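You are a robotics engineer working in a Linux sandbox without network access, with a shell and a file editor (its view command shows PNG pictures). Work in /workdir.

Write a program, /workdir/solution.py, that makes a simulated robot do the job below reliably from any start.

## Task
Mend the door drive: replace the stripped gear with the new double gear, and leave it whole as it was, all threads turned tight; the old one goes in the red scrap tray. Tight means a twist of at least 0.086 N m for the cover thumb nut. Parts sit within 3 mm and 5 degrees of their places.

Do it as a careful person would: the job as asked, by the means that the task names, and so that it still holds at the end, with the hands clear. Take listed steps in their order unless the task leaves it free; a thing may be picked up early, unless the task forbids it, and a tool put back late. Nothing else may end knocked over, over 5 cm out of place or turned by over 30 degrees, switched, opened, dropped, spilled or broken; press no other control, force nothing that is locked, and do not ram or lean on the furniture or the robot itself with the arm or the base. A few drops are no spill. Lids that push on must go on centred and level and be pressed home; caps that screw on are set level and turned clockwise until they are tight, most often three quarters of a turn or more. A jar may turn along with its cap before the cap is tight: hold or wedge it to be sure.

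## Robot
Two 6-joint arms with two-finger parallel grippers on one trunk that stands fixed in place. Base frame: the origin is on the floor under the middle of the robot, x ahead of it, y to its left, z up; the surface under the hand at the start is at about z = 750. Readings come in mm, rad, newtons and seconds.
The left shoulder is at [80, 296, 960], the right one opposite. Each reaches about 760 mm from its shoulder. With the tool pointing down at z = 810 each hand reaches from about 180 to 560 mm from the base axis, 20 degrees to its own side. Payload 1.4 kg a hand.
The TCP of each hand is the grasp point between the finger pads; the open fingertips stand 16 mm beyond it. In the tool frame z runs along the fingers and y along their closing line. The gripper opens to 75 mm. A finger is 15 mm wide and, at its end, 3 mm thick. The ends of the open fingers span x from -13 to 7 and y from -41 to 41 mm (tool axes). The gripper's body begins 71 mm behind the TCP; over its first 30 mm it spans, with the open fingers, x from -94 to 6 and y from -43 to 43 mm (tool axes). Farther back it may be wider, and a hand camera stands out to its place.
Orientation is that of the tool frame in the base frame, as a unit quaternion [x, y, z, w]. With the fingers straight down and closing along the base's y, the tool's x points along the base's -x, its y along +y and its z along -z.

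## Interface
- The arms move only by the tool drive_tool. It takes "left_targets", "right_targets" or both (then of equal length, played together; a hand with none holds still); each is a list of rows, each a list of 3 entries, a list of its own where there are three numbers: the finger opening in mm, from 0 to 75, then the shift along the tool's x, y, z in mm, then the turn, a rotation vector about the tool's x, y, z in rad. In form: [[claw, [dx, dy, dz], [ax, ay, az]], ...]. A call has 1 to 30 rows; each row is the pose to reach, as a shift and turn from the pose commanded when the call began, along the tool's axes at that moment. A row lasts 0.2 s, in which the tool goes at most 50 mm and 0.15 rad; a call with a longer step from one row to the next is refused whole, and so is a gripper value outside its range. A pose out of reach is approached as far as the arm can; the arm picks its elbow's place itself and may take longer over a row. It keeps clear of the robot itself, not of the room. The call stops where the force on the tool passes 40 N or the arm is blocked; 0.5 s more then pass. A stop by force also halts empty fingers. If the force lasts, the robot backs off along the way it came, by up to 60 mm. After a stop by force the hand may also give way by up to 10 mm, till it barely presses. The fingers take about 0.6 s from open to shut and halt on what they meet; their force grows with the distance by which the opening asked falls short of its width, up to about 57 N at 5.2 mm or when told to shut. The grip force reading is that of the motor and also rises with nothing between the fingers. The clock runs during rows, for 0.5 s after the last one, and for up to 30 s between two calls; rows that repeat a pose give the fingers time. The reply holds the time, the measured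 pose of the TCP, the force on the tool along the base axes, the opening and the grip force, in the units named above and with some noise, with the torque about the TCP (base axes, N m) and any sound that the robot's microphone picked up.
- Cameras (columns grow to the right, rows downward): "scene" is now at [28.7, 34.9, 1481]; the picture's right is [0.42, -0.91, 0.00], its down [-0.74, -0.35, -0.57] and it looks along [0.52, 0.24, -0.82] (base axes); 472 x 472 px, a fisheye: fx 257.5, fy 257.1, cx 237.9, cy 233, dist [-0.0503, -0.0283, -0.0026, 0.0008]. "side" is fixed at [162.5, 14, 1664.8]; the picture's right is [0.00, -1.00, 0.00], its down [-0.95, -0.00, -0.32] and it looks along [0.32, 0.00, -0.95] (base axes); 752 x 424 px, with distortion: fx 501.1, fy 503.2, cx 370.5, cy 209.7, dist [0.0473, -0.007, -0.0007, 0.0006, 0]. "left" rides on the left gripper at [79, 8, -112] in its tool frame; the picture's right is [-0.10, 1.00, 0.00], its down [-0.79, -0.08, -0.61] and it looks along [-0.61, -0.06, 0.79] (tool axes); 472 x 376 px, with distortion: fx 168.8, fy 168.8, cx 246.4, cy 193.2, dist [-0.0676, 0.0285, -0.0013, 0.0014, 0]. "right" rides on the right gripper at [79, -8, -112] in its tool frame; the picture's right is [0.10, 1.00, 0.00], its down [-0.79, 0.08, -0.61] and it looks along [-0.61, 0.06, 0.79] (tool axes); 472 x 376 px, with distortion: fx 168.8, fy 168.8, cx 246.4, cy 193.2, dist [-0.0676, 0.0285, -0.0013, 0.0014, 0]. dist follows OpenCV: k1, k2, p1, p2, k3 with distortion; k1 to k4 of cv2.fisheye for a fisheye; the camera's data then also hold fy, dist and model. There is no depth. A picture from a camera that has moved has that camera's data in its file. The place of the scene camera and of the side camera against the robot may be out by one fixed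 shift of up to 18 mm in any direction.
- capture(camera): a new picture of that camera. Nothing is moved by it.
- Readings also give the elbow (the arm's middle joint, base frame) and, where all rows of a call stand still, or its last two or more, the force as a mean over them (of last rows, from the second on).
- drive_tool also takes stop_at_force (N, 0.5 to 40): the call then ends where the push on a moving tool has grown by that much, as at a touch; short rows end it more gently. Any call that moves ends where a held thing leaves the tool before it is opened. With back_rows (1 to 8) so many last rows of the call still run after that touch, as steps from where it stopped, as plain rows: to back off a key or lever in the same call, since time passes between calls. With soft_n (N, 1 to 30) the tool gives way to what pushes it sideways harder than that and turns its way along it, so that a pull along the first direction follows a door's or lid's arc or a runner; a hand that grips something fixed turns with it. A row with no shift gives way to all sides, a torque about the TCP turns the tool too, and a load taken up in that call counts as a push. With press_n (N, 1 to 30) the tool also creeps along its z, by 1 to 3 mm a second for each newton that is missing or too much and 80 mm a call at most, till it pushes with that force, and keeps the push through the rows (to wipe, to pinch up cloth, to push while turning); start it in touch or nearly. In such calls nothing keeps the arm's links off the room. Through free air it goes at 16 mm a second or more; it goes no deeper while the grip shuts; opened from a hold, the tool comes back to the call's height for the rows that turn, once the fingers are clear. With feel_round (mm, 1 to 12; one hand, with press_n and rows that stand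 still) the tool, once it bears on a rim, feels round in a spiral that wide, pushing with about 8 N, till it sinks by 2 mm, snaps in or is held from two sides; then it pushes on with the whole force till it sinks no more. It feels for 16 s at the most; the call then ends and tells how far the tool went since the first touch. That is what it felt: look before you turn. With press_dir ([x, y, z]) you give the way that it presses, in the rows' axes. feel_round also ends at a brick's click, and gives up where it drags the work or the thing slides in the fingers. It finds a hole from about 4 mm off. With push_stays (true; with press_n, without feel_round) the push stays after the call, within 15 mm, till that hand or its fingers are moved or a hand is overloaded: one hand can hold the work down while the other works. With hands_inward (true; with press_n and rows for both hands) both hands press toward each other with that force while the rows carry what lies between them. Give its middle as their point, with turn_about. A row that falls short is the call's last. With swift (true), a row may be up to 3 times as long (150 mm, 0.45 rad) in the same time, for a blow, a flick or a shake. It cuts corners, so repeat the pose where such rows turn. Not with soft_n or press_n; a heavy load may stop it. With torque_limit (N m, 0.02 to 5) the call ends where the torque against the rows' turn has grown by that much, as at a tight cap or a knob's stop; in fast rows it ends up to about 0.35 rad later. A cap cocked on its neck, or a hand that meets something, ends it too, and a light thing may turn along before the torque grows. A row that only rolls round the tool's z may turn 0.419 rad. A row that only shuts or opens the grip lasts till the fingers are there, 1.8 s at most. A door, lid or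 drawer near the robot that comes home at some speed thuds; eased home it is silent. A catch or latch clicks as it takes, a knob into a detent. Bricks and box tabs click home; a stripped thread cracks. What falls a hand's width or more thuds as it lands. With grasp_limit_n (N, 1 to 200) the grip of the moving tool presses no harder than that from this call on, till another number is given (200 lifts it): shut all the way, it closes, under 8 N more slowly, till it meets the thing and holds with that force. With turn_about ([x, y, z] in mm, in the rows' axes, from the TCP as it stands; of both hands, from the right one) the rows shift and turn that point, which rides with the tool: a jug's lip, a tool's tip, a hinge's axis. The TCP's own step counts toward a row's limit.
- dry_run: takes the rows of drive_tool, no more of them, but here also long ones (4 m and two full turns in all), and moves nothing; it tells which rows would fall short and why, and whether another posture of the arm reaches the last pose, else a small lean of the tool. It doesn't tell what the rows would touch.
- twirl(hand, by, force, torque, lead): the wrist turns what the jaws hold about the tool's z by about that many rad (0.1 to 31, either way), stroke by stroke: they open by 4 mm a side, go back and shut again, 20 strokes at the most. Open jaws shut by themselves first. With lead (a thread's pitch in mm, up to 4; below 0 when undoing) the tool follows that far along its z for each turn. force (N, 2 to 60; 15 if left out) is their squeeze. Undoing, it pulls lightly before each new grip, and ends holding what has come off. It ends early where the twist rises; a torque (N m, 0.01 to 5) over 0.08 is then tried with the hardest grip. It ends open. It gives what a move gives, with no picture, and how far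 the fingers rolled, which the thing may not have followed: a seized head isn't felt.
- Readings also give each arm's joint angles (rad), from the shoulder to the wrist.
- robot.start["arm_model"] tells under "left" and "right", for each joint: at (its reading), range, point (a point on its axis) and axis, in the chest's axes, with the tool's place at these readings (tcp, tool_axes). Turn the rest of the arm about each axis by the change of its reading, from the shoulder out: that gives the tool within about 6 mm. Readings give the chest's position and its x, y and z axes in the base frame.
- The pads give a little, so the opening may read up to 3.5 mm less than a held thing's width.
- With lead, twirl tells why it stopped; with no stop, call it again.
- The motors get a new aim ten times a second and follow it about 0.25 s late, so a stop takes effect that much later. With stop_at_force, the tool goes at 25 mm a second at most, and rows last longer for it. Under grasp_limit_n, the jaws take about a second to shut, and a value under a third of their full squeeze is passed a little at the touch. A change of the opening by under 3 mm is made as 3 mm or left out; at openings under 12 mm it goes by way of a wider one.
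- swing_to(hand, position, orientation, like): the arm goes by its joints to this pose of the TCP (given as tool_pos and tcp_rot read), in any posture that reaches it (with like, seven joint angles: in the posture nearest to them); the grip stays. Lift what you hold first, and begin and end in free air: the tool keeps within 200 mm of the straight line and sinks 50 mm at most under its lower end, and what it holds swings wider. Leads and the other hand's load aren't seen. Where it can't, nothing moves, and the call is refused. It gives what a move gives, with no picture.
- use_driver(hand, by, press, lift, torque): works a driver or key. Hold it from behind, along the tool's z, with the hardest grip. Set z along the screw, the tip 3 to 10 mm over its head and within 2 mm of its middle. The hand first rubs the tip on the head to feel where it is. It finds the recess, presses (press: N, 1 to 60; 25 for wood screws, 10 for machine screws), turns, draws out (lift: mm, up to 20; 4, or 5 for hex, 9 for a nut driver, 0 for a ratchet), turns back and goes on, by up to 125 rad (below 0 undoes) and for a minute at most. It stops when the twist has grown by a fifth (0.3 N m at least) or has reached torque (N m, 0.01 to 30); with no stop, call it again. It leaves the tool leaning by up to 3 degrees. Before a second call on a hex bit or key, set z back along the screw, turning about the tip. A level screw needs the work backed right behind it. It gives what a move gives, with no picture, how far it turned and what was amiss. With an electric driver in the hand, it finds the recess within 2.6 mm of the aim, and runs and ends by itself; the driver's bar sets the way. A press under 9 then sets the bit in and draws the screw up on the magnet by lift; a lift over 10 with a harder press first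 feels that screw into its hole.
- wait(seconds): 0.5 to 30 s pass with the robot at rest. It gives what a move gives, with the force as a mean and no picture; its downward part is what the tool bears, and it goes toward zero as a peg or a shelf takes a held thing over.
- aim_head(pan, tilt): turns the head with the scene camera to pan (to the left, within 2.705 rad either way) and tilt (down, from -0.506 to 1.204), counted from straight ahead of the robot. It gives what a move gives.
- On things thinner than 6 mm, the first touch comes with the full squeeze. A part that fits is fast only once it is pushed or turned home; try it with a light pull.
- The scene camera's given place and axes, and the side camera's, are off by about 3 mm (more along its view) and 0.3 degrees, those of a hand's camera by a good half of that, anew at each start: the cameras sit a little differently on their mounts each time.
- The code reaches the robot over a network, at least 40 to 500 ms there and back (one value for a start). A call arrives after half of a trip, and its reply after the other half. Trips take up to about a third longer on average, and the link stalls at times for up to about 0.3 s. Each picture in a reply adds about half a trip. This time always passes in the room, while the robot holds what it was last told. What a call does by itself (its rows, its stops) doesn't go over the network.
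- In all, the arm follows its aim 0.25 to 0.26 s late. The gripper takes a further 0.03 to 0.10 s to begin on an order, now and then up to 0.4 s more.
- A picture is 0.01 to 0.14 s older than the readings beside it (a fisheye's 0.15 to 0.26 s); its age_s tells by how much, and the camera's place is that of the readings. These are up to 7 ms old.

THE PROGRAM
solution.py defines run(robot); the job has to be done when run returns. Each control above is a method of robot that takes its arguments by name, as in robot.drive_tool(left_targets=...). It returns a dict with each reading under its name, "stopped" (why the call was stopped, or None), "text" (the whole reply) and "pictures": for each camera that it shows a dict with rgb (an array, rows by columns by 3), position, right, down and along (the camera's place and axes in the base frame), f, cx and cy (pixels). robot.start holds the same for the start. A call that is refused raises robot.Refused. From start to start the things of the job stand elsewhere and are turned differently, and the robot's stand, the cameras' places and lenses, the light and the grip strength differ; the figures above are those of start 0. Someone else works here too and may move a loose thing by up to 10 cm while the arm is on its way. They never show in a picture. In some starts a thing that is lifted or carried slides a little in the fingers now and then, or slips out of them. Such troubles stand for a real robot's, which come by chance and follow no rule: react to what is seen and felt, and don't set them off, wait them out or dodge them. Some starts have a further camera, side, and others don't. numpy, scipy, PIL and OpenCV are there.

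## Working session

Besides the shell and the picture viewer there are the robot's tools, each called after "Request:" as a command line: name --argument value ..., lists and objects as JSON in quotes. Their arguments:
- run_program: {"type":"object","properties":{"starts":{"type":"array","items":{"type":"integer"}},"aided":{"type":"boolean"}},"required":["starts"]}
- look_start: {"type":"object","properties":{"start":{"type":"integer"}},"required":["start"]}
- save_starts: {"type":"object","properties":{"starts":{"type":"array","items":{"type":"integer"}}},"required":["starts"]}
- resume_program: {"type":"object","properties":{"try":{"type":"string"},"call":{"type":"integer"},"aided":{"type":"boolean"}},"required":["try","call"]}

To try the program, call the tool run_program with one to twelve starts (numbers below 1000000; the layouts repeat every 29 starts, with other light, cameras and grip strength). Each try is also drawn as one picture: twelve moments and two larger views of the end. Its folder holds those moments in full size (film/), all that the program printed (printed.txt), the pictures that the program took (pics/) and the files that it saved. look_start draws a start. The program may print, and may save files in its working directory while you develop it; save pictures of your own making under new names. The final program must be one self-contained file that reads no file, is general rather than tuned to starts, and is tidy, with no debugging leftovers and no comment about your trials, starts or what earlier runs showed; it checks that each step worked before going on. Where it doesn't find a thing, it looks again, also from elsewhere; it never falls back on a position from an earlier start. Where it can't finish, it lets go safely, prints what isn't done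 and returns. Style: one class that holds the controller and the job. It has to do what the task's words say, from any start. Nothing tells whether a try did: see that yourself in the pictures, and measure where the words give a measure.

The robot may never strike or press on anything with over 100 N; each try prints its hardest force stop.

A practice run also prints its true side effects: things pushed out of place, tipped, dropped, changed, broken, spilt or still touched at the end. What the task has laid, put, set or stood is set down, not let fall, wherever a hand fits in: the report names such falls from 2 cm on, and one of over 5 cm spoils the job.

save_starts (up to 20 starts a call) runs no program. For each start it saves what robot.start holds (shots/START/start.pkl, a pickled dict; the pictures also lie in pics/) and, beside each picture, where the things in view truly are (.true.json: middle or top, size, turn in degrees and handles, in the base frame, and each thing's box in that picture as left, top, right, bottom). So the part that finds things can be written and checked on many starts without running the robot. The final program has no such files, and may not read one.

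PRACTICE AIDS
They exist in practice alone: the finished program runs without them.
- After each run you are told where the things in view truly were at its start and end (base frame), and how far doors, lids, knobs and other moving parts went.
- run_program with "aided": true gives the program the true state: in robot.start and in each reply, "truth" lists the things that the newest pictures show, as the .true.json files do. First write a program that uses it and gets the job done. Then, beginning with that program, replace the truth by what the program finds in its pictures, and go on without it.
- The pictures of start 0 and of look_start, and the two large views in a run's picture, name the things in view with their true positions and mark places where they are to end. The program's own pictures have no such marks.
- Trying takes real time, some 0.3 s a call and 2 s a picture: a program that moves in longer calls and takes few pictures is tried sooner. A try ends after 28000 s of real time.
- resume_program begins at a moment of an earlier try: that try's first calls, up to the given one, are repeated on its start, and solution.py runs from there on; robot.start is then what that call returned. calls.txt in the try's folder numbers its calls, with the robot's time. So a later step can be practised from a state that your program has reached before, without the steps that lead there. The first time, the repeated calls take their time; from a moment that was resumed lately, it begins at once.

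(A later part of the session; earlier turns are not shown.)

```bash
cd /workdir; sed -n 1,420p dev/job.py
```

```text
"""Mends the door drive: nut, cover and gears off, the new double gear in, all back on, the old gear into the tray.

The arms are soft and their readings are off by degrees, so every hand picture is fitted to the outlines of
the board and the drive. That gives the hand's true pose. All poses are in the board's frame: the origin is on
its top, x runs along it and y away from the robot. Lengths are in mm, angles in rad.
"""
from types import SimpleNamespace

import cv2
import numpy as np
from scipy.spatial.transform import Rotation

UP = np.array([0.0, 0.0, 1.0])
BOARD_TOP = 758.0
JOINTS = [0, 1, 3, 4, 5, 6]
JOINT_FRICTION = np.array([0.005, 0.015, 0.010, 0.008, 0.005, 0.006])
BEND_RANGE = np.array([1.0, 0.7, 0.7, 0.7, 0.7, 2.5])
LEANS = np.radians([12, 19, 26, 33, 40, 6, 0])
MOST_LEAN = 0.39
# The straighter the elbow, the larger the force that the joints' friction reads as.
LEAST_ELBOW, EASY_ELBOW = 0.38, 0.65
STUD_TOP = 76.0
THREAD_PITCH, THREAD_LENGTH = 0.8, 4.5
# The twist is read to about 0.1 N m only, so the nut is turned well beyond what counts as tight.
TWIST, FIRM_TWIST = 0.1, 0.2
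# Where parts are laid aside if there is room, from the drive's middle.
NUT_PLACE, GEAR_PLACE, COVER_PLACE, HAND_OVER_PLACE = (-140, -10), (-135, 50), (10, -105), (-125, -90)


def block(x, y, low, high):
    return np.array([[i * x, j * y, z] for i in (-1, 1) for j in (-1, 1) for z in (low, high)], float)


def drum(radius, low, high):
    return np.array([[radius * np.cos(a), radius * np.sin(a), z]
                     for a in np.arange(24) * np.pi / 12 for z in (low, high)])


# A thing's shape is a list of convex solids; where pictures show less of the first one, `faces` holds that.
# A part also has: its seat on the drive, its height when it rests on the tip of its shaft, how far it sinks at
# least once it is on the shaft, where on it the fingers go, how much deeper when it lies loose, how wide it is there,
# and the opening and the squeeze.
DOUBLE_GEAR = dict(shape=[drum(21.2, 0, 5), drum(7.5, 5, 12), drum(6, 12, 25)], faces=[drum(21.5, 1.8, 5)], radius=21,
                   seat=(-25, 0, 36), perch=62.0, sink=5, grip=20, width=11.7, claw=32, squeeze=57)
THINGS = {
    "board": dict(shape=[block(300, 128, -0.01, 0)], colour="green"),
    "drive": dict(shape=[block(85.8, 42, 0, 8.7), block(68, 27, 8, 32), block(63.5, 22.5, 32, 35.3)]),
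    "works": dict(shape=[drum(8, 36, 48) - [51, 0, 0], drum(2, 36, 62) - [25, 0, 0], drum(3, 36, 77),
                         drum(8, 36, 48) + [24, 0, 0], block(10, 10, 8, 32) - [45, 33, 0]], seat=(0, 0, 0)),
    "tray": dict(shape=[block(48, 43, 0, 18)], colour="red"),
    "cover": dict(shape=[block(68, 27, 0, 34)], faces=[block(68, 27, 33.9, 34)], colour="blue",
                  seat=(0, 0, 33), perch=46.0, sink=5, grip=19, width=54, claw=75, squeeze=26),
    "nut": dict(shape=[drum(8.9, 0, 13)], faces=[drum(8.9, 12.9, 13)], radius=9, shades=("light", "dark"),
                seat=(0, 0, 67), perch=STUD_TOP, sink=3.2, grip=10, dip=1.5, width=16.7, claw=38, squeeze=30),
    "output gear": dict(shape=[drum(18.9, 0, 5), drum(6, 5, 18)], faces=[drum(18.9, 2.4, 5)], radius=19, shades=("dark",),
                        seat=(0, 0, 43), perch=STUD_TOP, sink=5, grip=14, dip=1.5, width=12, claw=32, squeeze=57),
    "old gear": dict(DOUBLE_GEAR, faces=[drum(21.2, 1.8, 5)], dip=-1.5, shades=("tan",)),
    "new gear": dict(DOUBLE_GEAR, shades=("light",)),
}
# The robot's own base and shoulders, from the point under its middle at the board's height.
BODY = [block(160, 400, 0, 105)] + [block(50, 50, 105, 280) + [80, y, 0] for y in (-296, 296)]


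class Trouble(Exception):
    """A step can't be done."""


class Dropped(Trouble):
    """A part has left the fingers."""


class OutOfReach(Trouble):
    """A hand can't get at a part."""


# ---------------------------------------------------------------- geometry

def turn(vector):
    return cv2.Rodrigues(np.asarray(vector, float))[0]


def turn_of(matrix):
    return Rotation.from_matrix(matrix).as_rotvec()


def spin(yaw):
    return turn([0, 0, yaw])


def yaw_of(matrix):
    return np.arctan2(matrix[1, 0], matrix[0, 0])


def wrap(angle, period=2 * np.pi):
    return (angle + period / 2) % period - period / 2


def hand_axes(heading, lean):
    """Tool axes with the camera looking along `heading` and the fingers leaning that way."""
    return spin(heading) @ turn([0, -lean, 0]) @ np.diag([-1.0, 1.0, -1.0])


def heading_of(tool):
    return np.arctan2(-tool[0, 1], tool[1, 1])


def lean_of(tool):
    return np.arccos(np.clip(-tool[2, 2], -1, 1))


def make_thing(name):
    thing = SimpleNamespace(name=name, p=None, R=np.eye(3), faces=THINGS[name]["shape"], colour="plain", radius=0,
                            dip=0.0, lean=LEANS[0], mounted=False, rise=0.0)
    vars(thing).update(THINGS[name])
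    thing.girth = cv2.arcLength(cv2.convexHull(thing.shape[0][:, :2].astype(np.float32)), True)
    return thing


def placed(thing, solids=None):
    return [solid @ thing.R.T + thing.p for solid in solids or thing.shape]


def lattice(xs, ys, zs):
    return np.stack(np.meshgrid(xs, ys, zs), -1).reshape(-1, 3).astype(float)


def finger_points(opening, side):
    """Points on one finger, in the tool's frame."""
    z = np.array([17, 5, -8, -20, -44, -68])
    back, thick = np.interp(-z, [-17, 68], [-13, -70]), np.interp(-z, [-17, 20, 68], [4, 16, 30])
    return np.concatenate([lattice([b, b / 2, 8], side * (opening / 2 + np.array([0, t])), [h])
                           for h, b, t in zip(z, back, thick)])


def hand_points(opening):
    """Points on the fingers, the gripper's body and its camera, in the tool's frame."""
    return np.concatenate([finger_points(opening, -1), finger_points(opening, 1),
                           lattice(np.linspace(-94, 20, 6), np.linspace(-44, 44, 5), [-71]),
                           lattice([55, 79, 103], [-30, 0, 30], [-90, -125])])


def gap(points, thing):
    """How far the points stay from the boxes round a thing's solids."""
    local = (points - thing.p) @ thing.R
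    return min(np.linalg.norm(np.maximum(0, np.maximum(s.min(0) - local, local - s.max(0))), axis=-1).min()
               for s in thing.shape)


# ---------------------------------------------------------------- kinematics

def forward(arm, q):
    """Tool position, tool axes and Jacobian at the joint angles q."""
    R, t, points, axes = np.eye(3), np.zeros(3), [], []
    for point, axis, angle in zip(arm.points, arm.axes, q - arm.zero):
        points.append(R @ point + t)
        axes.append(R @ axis)
        Q = turn(axis * angle)
        t, R = t + R @ (point - Q @ point), R @ Q
    p = R @ arm.tcp + t
    return p, R @ arm.tool, np.hstack([np.cross(axes, p - np.array(points)), axes]).T


def inverse(arm, p, R, q, limits=(-9, 9)):
    """Joint angles near q that give the pose, and by how much they miss it. At a limit the tool's lean gives."""
    weight = np.array([1, 1, 1, 80, 80, 80.0])
    q = np.clip(q, *limits)
    for _ in range(30):
        at, axes, J = forward(arm, q)
        miss, J = np.r_[p - at, turn_of(R @ axes.T)] * weight, J * weight[:, None]
        free = np.ones(6, bool)
        for _ in range(3):
            step = np.linalg.solve((J * free).T @ (J * free) + 2 * np.eye(6), (J * free).T @ miss)
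            free &= ~((q <= limits[0]) & (step < 0) | (q >= limits[1]) & (step > 0))
        if np.abs(step).max() < 1e-5:
            break
        q = np.clip(q + step * min(1, 0.3 / np.abs(step).max()), *limits)
    return q, np.abs(miss).max()


def likeness(postures, others):
    return np.exp(-0.5 * (((postures[..., None, :] - others) / BEND_RANGE) ** 2).sum(-1))


def bend(arm, q):
    """The shift and the turn by which the tool is off at the readings q, by the pictures so far, as the arm points."""
    return (arm.bend_mean + likeness(q, arm.postures) @ arm.bend_weights
            + arm.bend_rest * np.exp(-0.5 * (((q - arm.bend_at) / BEND_RANGE / 0.25) ** 2).sum()))


def learn_bend(arm, p, R, lasting):
    """Take in the pose that the tool is seen to have; one that isn't lasting counts until the next one."""
    at, axes, _ = forward(arm, arm.q)
    offset = (np.array([p - at, turn_of(R @ axes.T)]) @ spin(radial(arm, at))).ravel()
    if lasting:
        arm.postures, arm.offsets = np.vstack([arm.postures, arm.q]), np.vstack([arm.offsets, offset])
        arm.bend_mean = arm.offsets.mean(0)
        arm.bend_weights = np.linalg.solve(likeness(arm.postures, arm.postures) + 0.04 * np.eye(len(arm.postures)),
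                                           arm.offsets - arm.bend_mean)
    arm.bend_at = arm.q
    arm.bend_rest = arm.bend_rest + offset - bend(arm, arm.q)


def true_pose(arm, q):
    p, R, _ = forward(arm, q)
    shift, tilt = bend(arm, q).reshape(2, 3) @ spin(radial(arm, p)).T
    return p + shift, turn(tilt) @ R


def solve(arm, p, R, q, margin=0.0, elbow=0.0):
    """Joint readings near q at which the tool truly has the pose, and by how much they miss it."""
    limits = arm.limits + [[margin], [-margin]]
    limits[0, 2] = max(limits[0, 2], elbow)
    for _ in range(2):
        shift, tilt = bend(arm, q).reshape(2, 3) @ spin(radial(arm, forward(arm, q)[0])).T
        q, miss = inverse(arm, p - shift, turn(-tilt) @ R, q, limits)
    return q, miss


def radial(arm, p):
    """The heading that points from the arm's shoulder to p."""
    return np.arctan2(*(p - arm.points[0])[1::-1])


def posture(arm, p, R, margin=0.0):
    """As `solve`, for a pose anywhere."""
    q = inverse(arm, p, hand_axes(radial(arm, p), LEANS[1]), arm.zero, arm.limits)[0]
    return solve(arm, p, R, q, margin)


def off_body(arm, q):
    """How far the hand stays from the robot's own body at the readings q."""
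    p, R, _ = forward(arm, q)
    return gap(hand_points(75) @ R.T + p, arm.body)


def reaches(arm, p, R, margin=0.04):
    q, miss = posture(arm, p, R, margin)
    return miss < 0.3 and off_body(arm, q) > 8


# ---------------------------------------------------------------- pictures

def balanced(rgb):
    """The picture with its colour cast taken out, by the board's green."""
    r, g, b = np.moveaxis(cv2.blur(rgb, (5, 5))[::2, ::2] + 1, -1, 0)
    board = (g > 1.2 * r) & (g < 1.8 * r) & (g > 1.08 * b) & (g > 80) & (g < 235)
    if board.sum() < 200:
        return rgb
    return rgb * np.float32([np.median((g / r)[board]) / 1.5, 1, np.median((g / b)[board]) / 1.25]).clip(0.9, 1.1)


def make_view(picture):
    """A picture with its camera and, for each colour, a map of where it is and one whose edges are sharp."""
    rgb = balanced(picture["rgb"].astype(np.float32))
    soft = cv2.GaussianBlur(rgb, (0, 0), 0.8) + 6
    log, (r, g, b) = np.log(soft), np.moveaxis(soft, -1, 0)
    gr, gb = log[..., 1] - log[..., 0], log[..., 1] - log[..., 2]
    green = (np.minimum(g - r, 2.2 * (g - b)) / np.minimum(g, 120) / 0.16 - 0.6).clip(0, 1)
    light = np.minimum((g / cv2.dilate(g, np.ones((9, 9))) - 0.45) / 0.3, (0.75 - gr) / 0.15).clip(0, 1)
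    blue = np.minimum((gr - gb - 0.25) / 0.2, (0.02 - gb) / 0.1).clip(0, 1)
    red = np.minimum((-gr - 0.35) / 0.2, (0.55 - gb) / 0.2).clip(0, 1)
    axes = np.array([picture["right"], picture["down"], picture["along"]]).T
    return SimpleNamespace(
        rgb=rgb, log=log, green=(green * light, rgb[..., 1] / 2), plain=(1 - green, rgb @ np.float32([0.62, -1, 0.38])),
        blue=(blue, rgb[..., 2] - rgb[..., 1]), red=(red, rgb[..., 0] - rgb[..., 1]), free=np.ones(g.shape, np.uint8),
        p=np.array(picture["position"], float), R=Rotation.from_matrix(axes).as_matrix(),
        f=np.array([picture["f"], picture.get("fy", picture["f"])]), c=np.array([picture["cx"], picture["cy"]]),
        dist=np.array(picture.get("dist", np.zeros(5)), float), fisheye=picture.get("model") == "fisheye")


def project(view, points):
    X, k = (np.asarray(points, float) - view.p) @ view.R, view.dist
    if view.fisheye:
        r = np.hypot(X[..., 0], X[..., 1]) + 1e-9
        a = np.arctan2(r, X[..., 2])
        gain = a * (1 + k[0] * a ** 2 + k[1] * a ** 4 + k[2] * a ** 6 + k[3] * a ** 8) / r
        u, unseen = X[..., :2] * gain[..., None], a > 1.1
    else:
        z = np.maximum(X[..., 2], 1e-3)
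        x, y = X[..., 0] / z, X[..., 1] / z
        r2 = x * x + y * y
        gain = 1 + r2 * (k[0] + r2 * (k[1] + r2 * k[4]))
        u = np.stack([x * gain + 2 * k[2] * x * y + k[3] * (r2 + 2 * x * x),
                      y * gain + k[2] * (r2 + 2 * y * y) + 2 * k[3] * x * y], -1)
        unseen = r2 > 4
    return np.where(unseen[..., None], 20.0, u) * view.f + view.c


def sample(image, pixels):
    grid = pixels.reshape(len(pixels), -1, 2).astype(np.float32)
    values = cv2.remap(image, grid[..., 0], grid[..., 1], cv2.INTER_CUBIC, borderMode=cv2.BORDER_REPLICATE)
    return values.reshape(pixels.shape[:-1] + image.shape[2:])


def in_sight(view, pixels):
    h, w = view.free.shape
    i = np.clip(pixels.round().astype(int), 0, [w - 1, h - 1])
    return (pixels > 3).all(-1) & (pixels < [w - 4, h - 4]).all(-1) & (view.free[i[..., 1], i[..., 0]] > 0)


def mask_out(view, points):
    pixels = project(view, points)
    pixels = pixels[np.abs(pixels).max(1) < 2000]
    if len(pixels) > 2:
        cv2.fillConvexPoly(view.free, cv2.convexHull(pixels.round().astype(np.int32)), 0)


def plan(view, colour, xs, ys, z):
    """A colour's map as if seen from straight above at height z: the points, the map and what is in sight."""
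    points = lattice(xs, ys, [z]).reshape(len(ys), len(xs), 3)
    pixels = project(view, points)
    seen = in_sight(view, pixels)
    return points, sample(getattr(view, colour)[0], pixels).clip(0, 1) * seen, seen


def shadow(eye, points):
    """Where the points appear on the plane z = 0, as seen from `eye`."""
    return eye[:2] + (points[..., :2] - eye[:2]) * eye[2] / np.maximum(eye[2] - points[..., 2:], 1)


def hull(eye, solid):
    """The corners of a convex solid that make up its outline, anticlockwise."""
    return solid[cv2.convexHull(shadow(eye, solid).astype(np.float32), returnPoints=False)[:, 0]]


def clearance(eye, points, solid):
    """How far outside the solid's outline the points appear."""
    corners = shadow(eye, hull(eye, solid))
    sides = np.roll(corners, -1, 0) - corners
    normals = sides[:, ::-1] * [1, -1] / (np.linalg.norm(sides, axis=1, keepdims=True) + 1e-9)
    return (shadow(eye, points) @ normals.T - (corners * normals).sum(1)).max(-1)


def outline(view, thing, others, step, faces=False):
    """Points and tangents along a thing's outline, where it is in sight and no other thing is in line with it."""
    solids, parts = placed(thing, thing.faces if faces else thing.shape), []
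    rivals = [(solid, 1) for solid in solids + placed(thing)[len(solids):]]
    rivals += [(solid, 3) for other in others for solid in placed(other)]
    for solid in solids:
        corners = hull(view.p, solid)
        corners = np.vstack([corners, corners[:1]])
        run = np.r_[0, np.cumsum(np.linalg.norm(np.diff(shadow(view.p, corners), axis=0), axis=1))]
        at = np.arange(step / 2, run[-1], step)
        a, b = (np.column_stack([np.interp(at + s, run, column) for column in corners.T]) for s in (-0.2, 0.2))
        keep = in_sight(view, project(view, a))
        for rival, margin in rivals:
            if rival is not solid:
                keep &= clearance(view.p, a, rival) > margin
        parts.append(np.stack([(a + b) / 2, b - a], 1)[keep])
    return np.concatenate(parts)


def edge_frames(view, edges):
    u = project(view, edges[:, 0])
    t = project(view, edges[:, 0] + edges[:, 1]) - u
    t /= np.linalg.norm(t, axis=1, keepdims=True) + 1e-9
    return u, t, t[:, ::-1] * [-1, 1]


def find_edges(view, edges, colour, reach):
    """Where the colour falls off across the model's edges: their points, and the pixels and normals found."""
    if not len(edges):
        return np.zeros((0, 3)), np.zeros((0, 2)), np.zeros((0, 2))
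    inside, sharp = getattr(view, colour)
    u, t, n = edge_frames(view, edges)
    s = np.arange(-reach - 1.5, reach + 1.51, 0.5)
    profiles = [sample(image, u[:, None] + s[:, None] * n[:, None]) for image in (inside, sharp)]
    fall, drop = (profile[:, :-6] - profile[:, 6:] for profile in profiles)
    fall, s = fall * (drop > 3), s[3:-3]
    best = np.argmax(fall * (1 - 0.3 * np.abs(s) / reach), 1)
    e, s = u + s[best, None] * n, np.arange(-2.5, 2.51, 0.5)
    for _ in range(3):
        line = e[:, None] + s[:, None] * n[:, None]
        profile = sum(sample(sharp, line + k * t[:, None]) for k in (-1, 0, 1)) / 3
        slope = np.maximum(-np.diff(profile), 0) ** 2 + 1e-9
        e = e + (slope @ (s[1:] - 0.25) / slope.sum(1))[:, None] * n
    found = (fall[np.arange(len(u)), best] > 0.45) & (profile[:, :2].mean(1) - profile[:, -2:].mean(1) > 5)
    found &= in_sight(view, e)
    return edges[found, 0], e[found], n[found]


def fit(residual, x, steps, stiffness, scale):
    """Robust Gauss-Newton fit from x, drawn towards zero; gives the solution and its residuals."""
    stiffness = np.diag(stiffness)
    for _ in range(4):
        r = residual(x)
        J = np.array([(residual(x + d) - r) / d.sum() for d in np.diag(steps)]).T
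        w = 1 / (1 + (r / scale) ** 2)
        x = x - np.linalg.solve(J.T @ (J * w[:, None]) + stiffness, J.T @ (w * r) + stiffness @ x)
    return x, residual(x)


def centre_on_bore(view, cover):
    """Shift the cover along its length onto the dark spot of its bore."""
    xs = np.arange(-16, 16.1, 0.25)
    centres = lattice(xs, [0], [cover.shape[0][:, 2].max()]) @ cover.R.T + cover.p
    inner, outer = (sample(view.log[..., 2], project(view, centres[:, None] + drum(radius, 0, 0))).mean(1)
                    for radius in (1.5, 5))
    weights = np.maximum(outer - inner - 0.6 * (outer - inner).max(), 0)
    if (outer - inner).max() > 0.15:
        cover.p = cover.p + cover.R[:, 0] * (weights @ xs / weights.sum())


def fit_thing(view, thing, others, firmness=0.1, least=25):
    """Shift and turn a thing until its outline lies on the picture's edges; gives the share of it that does.

    From near by, the outline's size also tells the height; `firmness` draws that towards the height it had.
    A shorter stretch of outline in sight than `least` lowers the share.
    """
    p, R, x = thing.p, thing.R, np.zeros(4)
    near, step = np.linalg.norm(view.p - p) < 230, 1.5 if thing.radius else 4
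    for reach, scale in ((8, 3), (4, 1.5), (2, 0.8), (2, 0.6)):
        edges = outline(view, thing, others, step, near or thing.radius)
        if thing.radius:
            edges = edges[clearance(view.p, edges[:, 0], THINGS["board"]["shape"][0]) < -3]
        else:
            edges = edges[clearance(view.p, edges[:, 0], placed(thing)[0]) > -1.5]
        points, e, n = find_edges(view, edges, thing.colour, reach)
        if len(points) < 8:
            return 0
```

```bash
cd /workdir; sed -n 420,900p dev/job.py
```

```text
            return 0
        local = (points - thing.p) @ thing.R

        def residual(x):
            thing.p, thing.R = p + x[:3], spin(x[3]) @ R
            return ((project(view, local @ thing.R.T + thing.p) - e) * n).sum(1)

        stiffness = [1e-3, 1e-3, firmness if near and reach < 8 else 1e6, 1e9 if thing.radius else 1]
        x, r = fit(residual, x, [1e-2, 1e-2, 1e-2, 1e-4], stiffness, scale)
    if near and thing.name == "cover":
        centre_on_bore(view, thing)
    good = n[np.abs(r) < 1.2]
    sought = max(len(edges), max(least, 0.45 * thing.girth) / step)
    return len(good) / sought if np.linalg.eigvalsh(good.T @ good)[0] > 1.5 else 0


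def shade(view, thing):
    """How a round thing looks beside the board: tan, light or dark."""
    top, colours = thing.faces[0][:, 2].max(), []
    for radius in (0.7 * thing.radius, thing.radius + 6):
        pixels = project(view, drum(radius, top, top) + thing.p)
        pixels = pixels[in_sight(view, pixels)]
        if not len(pixels):
            return None
        colours.append(sample(view.log, pixels))
    board = np.median(colours[1], 0)
    red, _, blue = np.median(colours[0], 0) - board
    return "tan" if red - blue > 0.55 else "light" if np.percentile(colours[0][:, 1], 85) > board[1] else "dark"


def round_guesses(view, thing, others):
    """Places on the board where a patch of a round thing's size lies."""
    step, top = 2.0, thing.faces[0][:, 2].max()
    points, plain, seen = plan(view, "plain", np.arange(-330, 331, step), np.arange(-160, 161, step), top)
    seen &= clearance(view.p, points, THINGS["board"]["shape"][0]) < -3
    for solid in (solid for other in others for solid in placed(other)):
        seen &= clearance(view.p, points, solid) > 2
    reach = np.arange(-40, 41, step)
    away = np.hypot(*np.meshgrid(reach, reach))
    zones = away < 0.8 * thing.radius, (away > thing.radius + 3) & (away < thing.radius + 11)

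    def mean(image, zone):
        count = cv2.filter2D(seen.astype(float), -1, zone.astype(float))
        return cv2.filter2D(image * seen.astype(float), -1, zone.astype(float)) / np.maximum(count, 0.4 * zone.sum())

    score = (mean(plain, zones[0]) + mean(1 - plain, zones[1]) - 1) * (np.abs(points[..., :2]) < [296, 124]).all(-1)
    for _ in range(8):
        best = np.unravel_index(score.argmax(), score.shape)
        if score[best] < 0.35:
            break
        yield points[best] * [1, 1, 0], thing.R
        score[np.linalg.norm(points - points[best], axis=-1) < 2 * thing.radius] = 0


def box_guesses(view, thing, base):
    """The place and turn of the largest patch of a thing's colour over the board."""
    z = base + 0.7 * thing.shape[0][:, 2].max()
    points, colour, _ = plan(view, thing.colour, np.arange(-310, 311, 2), np.arange(-140, 131, 2), z)
    patches = cv2.morphologyEx((colour > 0.5).astype(np.uint8), cv2.MORPH_OPEN, np.ones((5, 5), np.uint8))
    count, labels, stats, _ = cv2.connectedComponentsWithStats(patches)
    for label in 1 + np.argsort(-stats[1:, cv2.CC_STAT_AREA])[:2]:
        (x, y), (a, b), angle = cv2.minAreaRect(points[labels == label, :2].astype(np.float32))
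        yaw = wrap(np.radians(angle) + (a < b) * np.pi / 2, np.pi)
        for turned in (yaw, wrap(yaw + np.pi / 2, np.pi)):
            yield np.array([x, y, base]), spin(turned)


def find_board(view):
    """The place and turn of the light green oblong ahead of the robot, and the share of it that is seen."""
    step, best = 6.0, (-1, None, None)
    points, green, _ = plan(view, "green", np.arange(-100, 1100, step), np.arange(-700, 700, step), 0)
    light = sample(view.log[..., 0] + view.log[..., 1], project(view, points))
    if (green > 0.8).sum() < 500:
        return best
    green = green * ((light - np.median(light[green > 0.8]) + 1.3) / 0.6).clip(0, 1)
    grid = np.stack(np.meshgrid(*[np.arange(-360, 361, step)] * 2), -1)
    for yaw in np.radians(np.arange(-180, 0, 1.5)):
        outside = (np.abs(grid @ spin(yaw)[:2, :2]) - [300, 128]).max(-1)
        kernel = np.select([outside < 0, outside < 40], [1.0, -1.0], 0)
        score = cv2.filter2D(green, -1, kernel, borderType=cv2.BORDER_CONSTANT) / kernel.clip(0).sum()
        if score.max() > best[0]:
            best = score.max(), points[np.unravel_index(score.argmax(), score.shape)], spin(yaw)
    return best


def landmarks(view, things):
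    """The outlines of the board and of the drive, each with the colour inside it."""
    for name, step in (("board", 8), ("drive", 3.5)):
        others = [thing for thing in things if thing.name not in (name, "board")]
        thing = next(thing for thing in things if thing.name == name)
        yield thing, outline(view, thing, others, step)


def rough_turn(view, things):
    """The turn of the view that brings the landmarks about onto their outlines."""
    sides = []
    for thing, edges in landmarks(view, things):
        outward = np.cross(edges[:, 1], UP)
        outward *= np.linalg.norm(edges[:, :1] - view.p, axis=-1) / (np.linalg.norm(outward, axis=1)[:, None] + 1e-9)
        pairs = np.stack([edges[:, 0] - 0.03 * outward, edges[:, 0] + 0.03 * outward], 1)
        sides.append((pairs, cv2.GaussianBlur(getattr(view, thing.colour)[0], (0, 0), 2)))

    def score(vector):
        turned, total = SimpleNamespace(**dict(vars(view), R=turn(vector) @ view.R)), 0
        for pairs, inside in sides:
            u = project(turned, pairs)
            i = u[in_sight(view, u).all(1)].round().astype(int)
            total += (inside[i[:, 0, 1], i[:, 0, 0]] - inside[i[:, 1, 1], i[:, 1, 0]]).sum()
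        return total

    steps = np.arange(-0.18, 0.19, 0.03)
    return max(lattice(steps, steps, steps[2:-2:2]) @ view.R.T, key=score)


def fit_view(view, things, doubt, drive_play, first_turn=(0, 0, 0)):
    """Fit the view's pose, and the drive's on the board, to the landmarks.

    Gives the shares of all landmarks and of the drive's that agree.
    """
    drive = next(thing for thing in things if thing.name == "drive")
    p, R, centre, axes, x = view.p, view.R, drive.p, drive.R, np.r_[0.0, 0, 0, first_turn, 0, 0, 0]
    stiffness = np.r_[np.repeat([0.04, 2500], 3) / doubt ** 2, np.array([0.5, 0.5, 5e3]) / drive_play ** 2]
    view.R = turn(first_turn) @ R
    for reach, scale in ((12, 4), (7, 2), (4, 1), (2, 0.4), (2, 0.3)):
        marks = list(landmarks(view, things))
        found = [find_edges(view, edges, thing.colour, reach) for thing, edges in marks]
        if sum(len(points) for points, _, _ in found) < 25:
            return 0, 0
        (fixed, _, _), (points, _, _) = found
        e, n = (np.concatenate([part[i] for part in found]) for i in (1, 2))
        local = (points - drive.p) @ drive.R

        def residual(x):
            view.p, view.R = p + x[:3], turn(x[3:6]) @ R
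            drive.p, drive.R = centre + [x[6], x[7], 0], spin(x[8]) @ axes
            return ((project(view, np.vstack([fixed, local @ drive.R.T + drive.p])) - e) * n).sum(1)

        x, r = fit(residual, x, [1e-2] * 3 + [1e-4] * 3 + [1e-2, 1e-2, 1e-4], stiffness, scale)
    good = np.abs(r) < 0.7
    sought = [len(edges) for _, edges in marks]
    return good.sum() / sum(sought), good[len(fixed):].sum() / sought[1] if sought[1] > 15 else 1


def find_thing(view, thing, others, anywhere=True, firmness=0.1):
    """Find a loose thing on the board, first where it is thought to be; it stays there if it isn't found."""
    before = thing.p, thing.R

    def guesses():
        if before[0] is not None:
            yield before
        if anywhere:
            yield from round_guesses(view, thing, others) if thing.radius else box_guesses(view, thing, 0)

    def looks_right():
        in_place = before[0] is not None and np.linalg.norm((thing.p - before[0])[:2]) < 10
        return in_place or not thing.radius or shade(view, thing) in thing.shades

    for thing.p, thing.R in guesses():
        if (fit_thing(view, thing, others if thing.radius else [], firmness, 55 if anywhere else 25) > 0.65
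                and (np.abs(thing.p) < [300, 128, 14]).all() and all(gap(thing.p, other) > 5 for other in others)
                and looks_right()):
            return True
    thing.p, thing.R = before
    return False


# ---------------------------------------------------------------- the robot and its job

class Mender:
    def __init__(self, robot):
        self.robot = robot
        self.origin, self.frame = BOARD_TOP * UP, np.eye(3)
        self.things = {name: make_thing(name) for name in THINGS}
        self.board, self.drive, self.tray = (self.things[name] for name in ("board", "drive", "tray"))
        self.cover, self.nut, self.output_gear, self.old_gear, self.new_gear = (
            self.things[name] for name in ("cover", "nut", "output gear", "old gear", "new gear"))
        self.body = SimpleNamespace(name="robot", shape=BODY, p=np.zeros(3), R=np.eye(3))
        self.left, self.right = self.make_arm("left", 1), self.make_arm("right", -1)
        self.head, self.turns = None, 0.0
        self.take_readings(robot.start)
        for arm in (self.left, self.right):
            arm.aim = arm.q

    def make_arm(self, hand, side):
        start = self.robot.start
        model, camera = start["arm_model"][hand], make_view(start["pictures"][hand])
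        chest, origin = np.array(start["chest axes"]).T, start["chest position"] - self.origin
        axes = np.array(model["axis"])[JOINTS] @ chest.T
        tool = Rotation.from_quat(start[hand + "_tcp_rot"]).as_matrix()
        zero, limits = np.array(model["at"])[JOINTS], np.array(model["range"])[JOINTS].T + [[0.04], [-0.04]]
        limits[0, 2] = LEAST_ELBOW
        arm = SimpleNamespace(
            name=hand, zero=zero, limits=limits, points=np.array(model["point"])[JOINTS] @ chest.T + origin,
            axes=axes / np.linalg.norm(axes, axis=1, keepdims=True), tcp=chest @ model["tcp"] + origin,
            tool=Rotation.from_matrix(chest @ np.array(model["tool_axes"]).T).as_matrix(),
            eye=tool.T @ (camera.p - start[hand + "_tool_pos"]), eye_axes=tool.T @ camera.R,
            postures=np.zeros((0, 6)), offsets=np.zeros((0, 6)), bend_weights=np.zeros((0, 6)),
            bend_mean=np.zeros(6), bend_rest=np.zeros(6), bend_at=zero,
            body=self.body, grasp=np.array([0, 0, 10.0]), claw=75.0, held=None)
        arm.park = posture(arm, np.array([230, 370 * side, 215.0]), hand_axes(0, LEANS[0]))[0]
        return arm

    def move_frame(self, p, R):
        """From here on, poses are in the frame that lies at (p, R) in the present one."""
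        self.origin, self.frame = self.origin + self.frame @ p, self.frame @ R
        self.body.p, self.body.R = (self.body.p - p) @ R, R.T @ self.body.R
        for arm in (self.left, self.right):
            arm.points, arm.tcp, arm.axes, arm.tool = (arm.points - p) @ R, (arm.tcp - p) @ R, arm.axes @ R, R.T @ arm.tool

    # ------------------------------------------------------------ where things are

    def known(self, *but):
        return [thing for thing in self.things.values() if thing.p is not None and not any(thing is b for b in but)]

    def seat(self, thing):
        return self.drive.p + self.drive.R @ thing.seat

    def carry_along(self):
        """Keep what is on the drive with the drive, and what is held with the hand."""
        for thing in self.things.values():
            if thing.mounted:
                thing.p, thing.R = self.seat(thing) + thing.rise * UP, self.drive.R
        for arm in (self.left, self.right):
            if arm.held:
                p, R = self.pose(arm)
                arm.held.p, arm.held.R = p + R @ arm.hold[0], R @ arm.hold[1]

    def room(self, p, R, opening, load=None, but=(), floor=-99):
        """How far a hand at (p, R), with the points of its load, stays from the things, the leaflet and a floor."""
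        points = hand_points(opening) if load is None else np.vstack([hand_points(opening), load])
        points = points @ R.T + p
        behind = 0.8 * (140 + 0.7 * points[:, 2] - points[:, 1]).min()
        return min([behind, points[:, 2].min() - floor] + [gap(points, thing) for thing in self.known(*but)])

    # ------------------------------------------------------------ moving

    def take_readings(self, reply):
        for arm in (self.left, self.right):
            p = (reply[arm.name + "_tool_pos"] - self.origin) @ self.frame
            R = self.frame.T @ Rotation.from_quat(reply[arm.name + "_tcp_rot"]).as_matrix()
            arm.q = inverse(arm, p, R, np.array(reply[arm.name + "_joint angles"])[JOINTS])[0]
            arm.opening = reply[arm.name + "_opening"]
            arm.support = reply[arm.name + "_contact_force"][2]
            arm.twist = -R[:, 2] @ self.frame.T @ reply[arm.name + "_ft_torque"]
        self.carry_along()

    def pose(self, arm):
        return true_pose(arm, arm.q)

    def send(self, arm, aims, **options):
        """Play joint aims as rows; gives why that was stopped, or None."""
        rows, last = [], arm.aim
        for aim in aims:
            (a, A, _), (b, B, _) = forward(arm, last), forward(arm, aim)
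            count = int(max(np.linalg.norm(b - a) / 42, np.linalg.norm(turn_of(B @ A.T)) / 0.146)) + 1
            rows, last = rows + list(np.linspace(last, aim, count + 1)[1:]), aim
        for first in range(0, len(rows), 30):
            p0, R0, _ = forward(arm, arm.aim)
            targets = [[float(arm.claw), (R0.T @ (p - p0)).tolist(), turn_of(R0.T @ R).tolist()]
                       for p, R, _ in (forward(arm, row) for row in rows[first:first + 30])]
            reply = self.robot.drive_tool(**{arm.name + "_targets": targets}, **options)
            self.take_readings(reply)
            arm.aim = arm.q if reply["stopped"] else rows[first:first + 30][-1]
            if "out of reach" in reply["text"]:
                arm.aim = arm.q + np.clip(arm.aim - arm.q, -JOINT_FRICTION, JOINT_FRICTION)
            if arm.held and (arm.opening < 0.5 * arm.held.width or "left the tool" in reply["text"]):
                self.lose(arm)
            if reply["stopped"]:
                return reply["stopped"]
        return None

    def lose(self, arm):
        """The held thing has left the fingers: on or right over its shaft it has gone down that, else it is anywhere."""
        thing = arm.held
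        away = np.linalg.norm((thing.p - self.seat(thing))[:2])
        thing.mounted = bool(away < (30 if thing.p[2] < thing.perch + 3 else 7))
        thing.p = None
        self.let_go(arm, thing.claw)
        raise Dropped(f"the {thing.name} slipped out of the fingers")

    def follow(self, arm, postures, **options):
        """Take the joints through the postures, each aimed ahead by as much as its friction holds it back."""
        q, lead, aims = arm.q, arm.aim - arm.q, []
        for goal in postures:
            lead = np.clip(lead + (goal - q) * JOINT_FRICTION / 0.001, -JOINT_FRICTION, JOINT_FRICTION)
            q = goal
            aims.append(goal + lead)
        return self.send(arm, aims + aims[-1:], **options)

    def path(self, arm, q, poses, elbow=0.0):
        postures = []
        for p, R in poses:
            q = solve(arm, p, R, q, elbow=elbow)[0]
            postures.append(q)
        return postures

    def line(self, arm, q, p, R, step, elbow=0.0):
        """Postures from q along a straight way to (p, R), slowing towards its end."""
        a, A = true_pose(arm, q)
        swing = turn_of(R @ A.T)
        count = int(1.4 * max(np.linalg.norm(p - a) / step, np.linalg.norm(swing) / 0.1)) + 1
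        shares = np.sin(np.linspace(0, np.pi / 2, count + 1)[1:])
        return self.path(arm, q, [(a + s * (p - a), turn(s * swing) @ A) for s in shares], elbow)

    def move(self, arm, p, R, step=7.0):
        return self.follow(arm, self.line(arm, arm.q, p, R, step))

    def rise(self, arm, by):
        p, R = self.pose(arm)
        return self.move(arm, p + by * UP, R, 8.0)

    def way(self, arm, p, R, spare):
        """Postures along the lowest way to a pose that keeps so far clear of everything."""
        start, axes = self.pose(arm)
        load = None
        if arm.held:
            corners = np.concatenate(arm.held.shape)
            load = lattice(*(np.linspace(a, b, int((b - a) / 20) + 2) for a, b in zip(corners.min(0), corners.max(0))))
            load = load @ arm.hold[1].T + arm.hold[0]
        goal, floor = posture(arm, p, R)[0], 28 * (np.linalg.norm((p - start)[:2]) > 40)
        first, last = min(arm.q[2], EASY_ELBOW), min(goal[2], EASY_ELBOW)
        for height in np.arange(min(start[2], p[2]), 230, 8):
            up = self.line(arm, arm.q, np.r_[start[:2], height], axes, 15, first) if height > start[2] + 2 else []
            a = up[-1] if up else arm.q
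            b = solve(arm, np.r_[p[:2], max(height, p[2])], R, goal, elbow=last)[0]
            count = int(max(np.linalg.norm(p - start) / 25, np.abs(b - a).max() / 0.1)) + 2
            across = [a + (b - a) * s for s in (1 - np.cos(np.linspace(0, np.pi, count + 1))) / 2]
            if all(self.room(*true_pose(arm, q), max(arm.claw, arm.opening), load, [arm.held], floor) > spare
                   and off_body(arm, q) > 8 for q in across):
                break
        return up + across[1:] + (self.line(arm, b, p, R, 15, last) if height > p[2] + 2 else [])

    def travel(self, arm, p, R):
        """Go to a pose; after a stop, by a higher way."""
        for spare in (14, 45):
            stopped = self.follow(arm, self.way(arm, p, R, spare))
            if not stopped:
                return
        raise Trouble(f"the {arm.name} arm was stopped on its way: {stopped}")

    def park(self, arm):
        self.travel(arm, *true_pose(arm, arm.park))

    def squeeze(self, arm, force):
        arm.claw = 0
        self.send(arm, [arm.aim] * 3, grasp_limit_n=force)

    def let_go(self, arm, claw):
        arm.held, arm.claw = None, claw
        for _ in range(3):
            self.follow(arm, [arm.q])
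            if arm.opening > claw - 5:
                break

    # ------------------------------------------------------------ looking

    def snap(self, arm):
        """A hand picture, placed where the readings put it, with the gripper masked out."""
        view = make_view(self.robot.capture(camera=arm.name)["pictures"][arm.name])
        p, R = self.pose(arm)
        view.p, view.R = p + R @ arm.eye, R @ arm.eye_axes
        finger = np.array([[-14, -2, 19], [9, -2, 19], [-14, 6, 19], [9, 6, 19], [9, -2, -20], [9, 18, -20],
                           [9, -3, -68], [9, 33, -68], [-70, -3, -68]]) + [0, arm.opening / 2, 0]
        for side in (-1, 1):
            mask_out(view, p + (finger * [1, side, 1]) @ R.T)
        view.free[int(project(view, p + R @ [6, 0, -60])[1]):] = 0
        return view

    def place_view(self, arm, view):
        """Fit a hand picture to the landmarks, from where the readings put it or else from a wide search."""
        start, things = (view.p, view.R, self.drive.p, self.drive.R), self.known() + [self.body]
        for doubt, play, enough in [(1, 0.4, 0.62), (3, 3, 0.45)] if len(arm.postures) else [(25, 8, 0.45)]:
            first_turn = rough_turn(view, things) if doubt > 1 else np.zeros(3)
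            view.share, view.drive_share = fit_view(view, things, doubt, play, first_turn)
            if view.share > enough and view.drive_share > 0.3:
                return True
            view.p, view.R, self.drive.p, self.drive.R = start
        return False

    def look(self, arm, in_touch=False):
        """A hand picture; if it can be placed, it corrects what is known of the hand's pose and the drive's."""
        view = self.snap(arm)
        view.placed = self.place_view(arm, view)
        if view.placed:
            R = view.R @ arm.eye_axes.T
            p = view.p - R @ arm.eye
            if not len(self.left.postures) + len(self.right.postures):
                self.move_frame(self.pose(arm)[0] - p, np.eye(3))
            learn_bend(arm, p, R, not in_touch)
            self.carry_along()
        return view

    def spot(self, view, thing, anywhere=True, firmness=0.1):
        return find_thing(view, thing, self.known(thing, self.board) + [self.body], anywhere, firmness)

    def head_view(self):
        view = make_view(self.robot.capture(camera="scene")["pictures"]["scene"])
        view.p, view.R = self.head or (view.p - self.origin, view.R)
        return view

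    def find_work(self):
        """With both arms out of the way, find the board, and on it the drive, the tray and the new gear."""
        for arm in (self.right, self.left):
            self.follow(arm, self.line(arm, arm.q, *true_pose(arm, arm.park), 40))
        for pan, tilt in ((0.1, 1.0), (0.5, 0.9), (-0.4, 0.9)):
            self.robot.aim_head(pan=pan, tilt=tilt)
            view = self.head_view()
            share, p, R = find_board(view)
            if share < 0.4:
                continue
            view.p, view.R = (view.p - p) @ R, R.T @ view.R
            for self.cover.p, self.cover.R in box_guesses(view, self.cover, self.cover.seat[2]):
                if fit_thing(view, self.cover, []) > 0.55:
                    self.move_frame(p, R)
                    self.board.p, self.drive.p, self.drive.R = np.zeros(3), self.cover.p * [1, 1, 0], self.cover.R
                    for thing in (self.things["works"], self.old_gear, self.output_gear, self.cover, self.nut):
                        thing.mounted = True
                    self.carry_along()
                    fit_view(view, self.known(), 2, 8)
                    self.carry_along()
                    self.head = view.p, view.R
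                    self.spot(view, self.tray)
                    self.spot(view, self.new_gear)
                    return
        raise Trouble("the door drive was not found")

    def overlook(self, arm, place, height=135):
        """Take a hand picture from well above a place; None if that is out of reach."""
        point = np.r_[place[:2], height]
        ahead = radial(arm, point)
        for lean in LEANS:
            R = hand_axes(np.clip(0, ahead - 1.2, ahead + 1.2) if 0.2 < lean < 0.4 else ahead, lean)
            if reaches(arm, point - R @ arm.grasp, R, 0.15):
                self.travel(arm, point - R @ arm.grasp, R)
                return self.look(arm)
        return None

    def search(self, arm, thing):
        """Look for a loose thing with the head camera and then from above all parts of the board."""
        self.park(arm)
        if self.spot(self.head_view(), thing):
            view = self.overlook(arm, thing.p, 100)
            if not view or self.spot(view, thing):
                return
        for place in [(x, y) for x in (-100, -200, 20, 140) for y in (50, -50)]:
            view = self.overlook(arm, place, 100)
            if view and self.spot(view, thing):
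                return
        thing.p = None
        raise Trouble(f"the {thing.name} was not found")

    def take_stock(self):
        """See with the head camera whether a loose thing has been moved."""
        view = self.head_view()
        for thing in (self.tray, self.cover, self.new_gear, self.old_gear, self.output_gear, self.nut):
            if thing.mounted or thing is self.left.held or thing is self.right.held:
                continue
            if (thing.p is None or not thing.radius
                    or sample(view.plain[0], project(view, drum(4, 5, 10) + thing.p * [1, 1, 0])).mean() < 0.15):
                self.spot(view, thing)

    # ------------------------------------------------------------ taking and setting down

    def grip_pose(self, arm, thing, R, above=0.0):
        return thing.p + (thing.grip + above) * UP - R @ arm.grasp, R

    def carry_pose(self, arm, p, yaw):
        """The tool's pose that has the held thing upright at p."""
        R = spin(yaw) @ arm.hold[1].T
        return p - R @ arm.hold[0], R

    def hidden(self, arm, thing, R):
        """Whether the robot's own base hides a thing from the hand that comes to grip it."""
        eye = self.grip_pose(arm, thing, R)[0] + R @ arm.eye
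        return clearance(eye, np.concatenate(placed(thing)), placed(self.body)[0]).min() < 5

    def choose_grip(self, arm, thing, blind=False):
        """Tool axes for a grip that is in reach and in sight and has room, or None; with the thing's lean if it can."""
        ahead = radial(arm, thing.p)
        headings = [yaw_of(thing.R)]
        if thing.radius and not thing.mounted:
```

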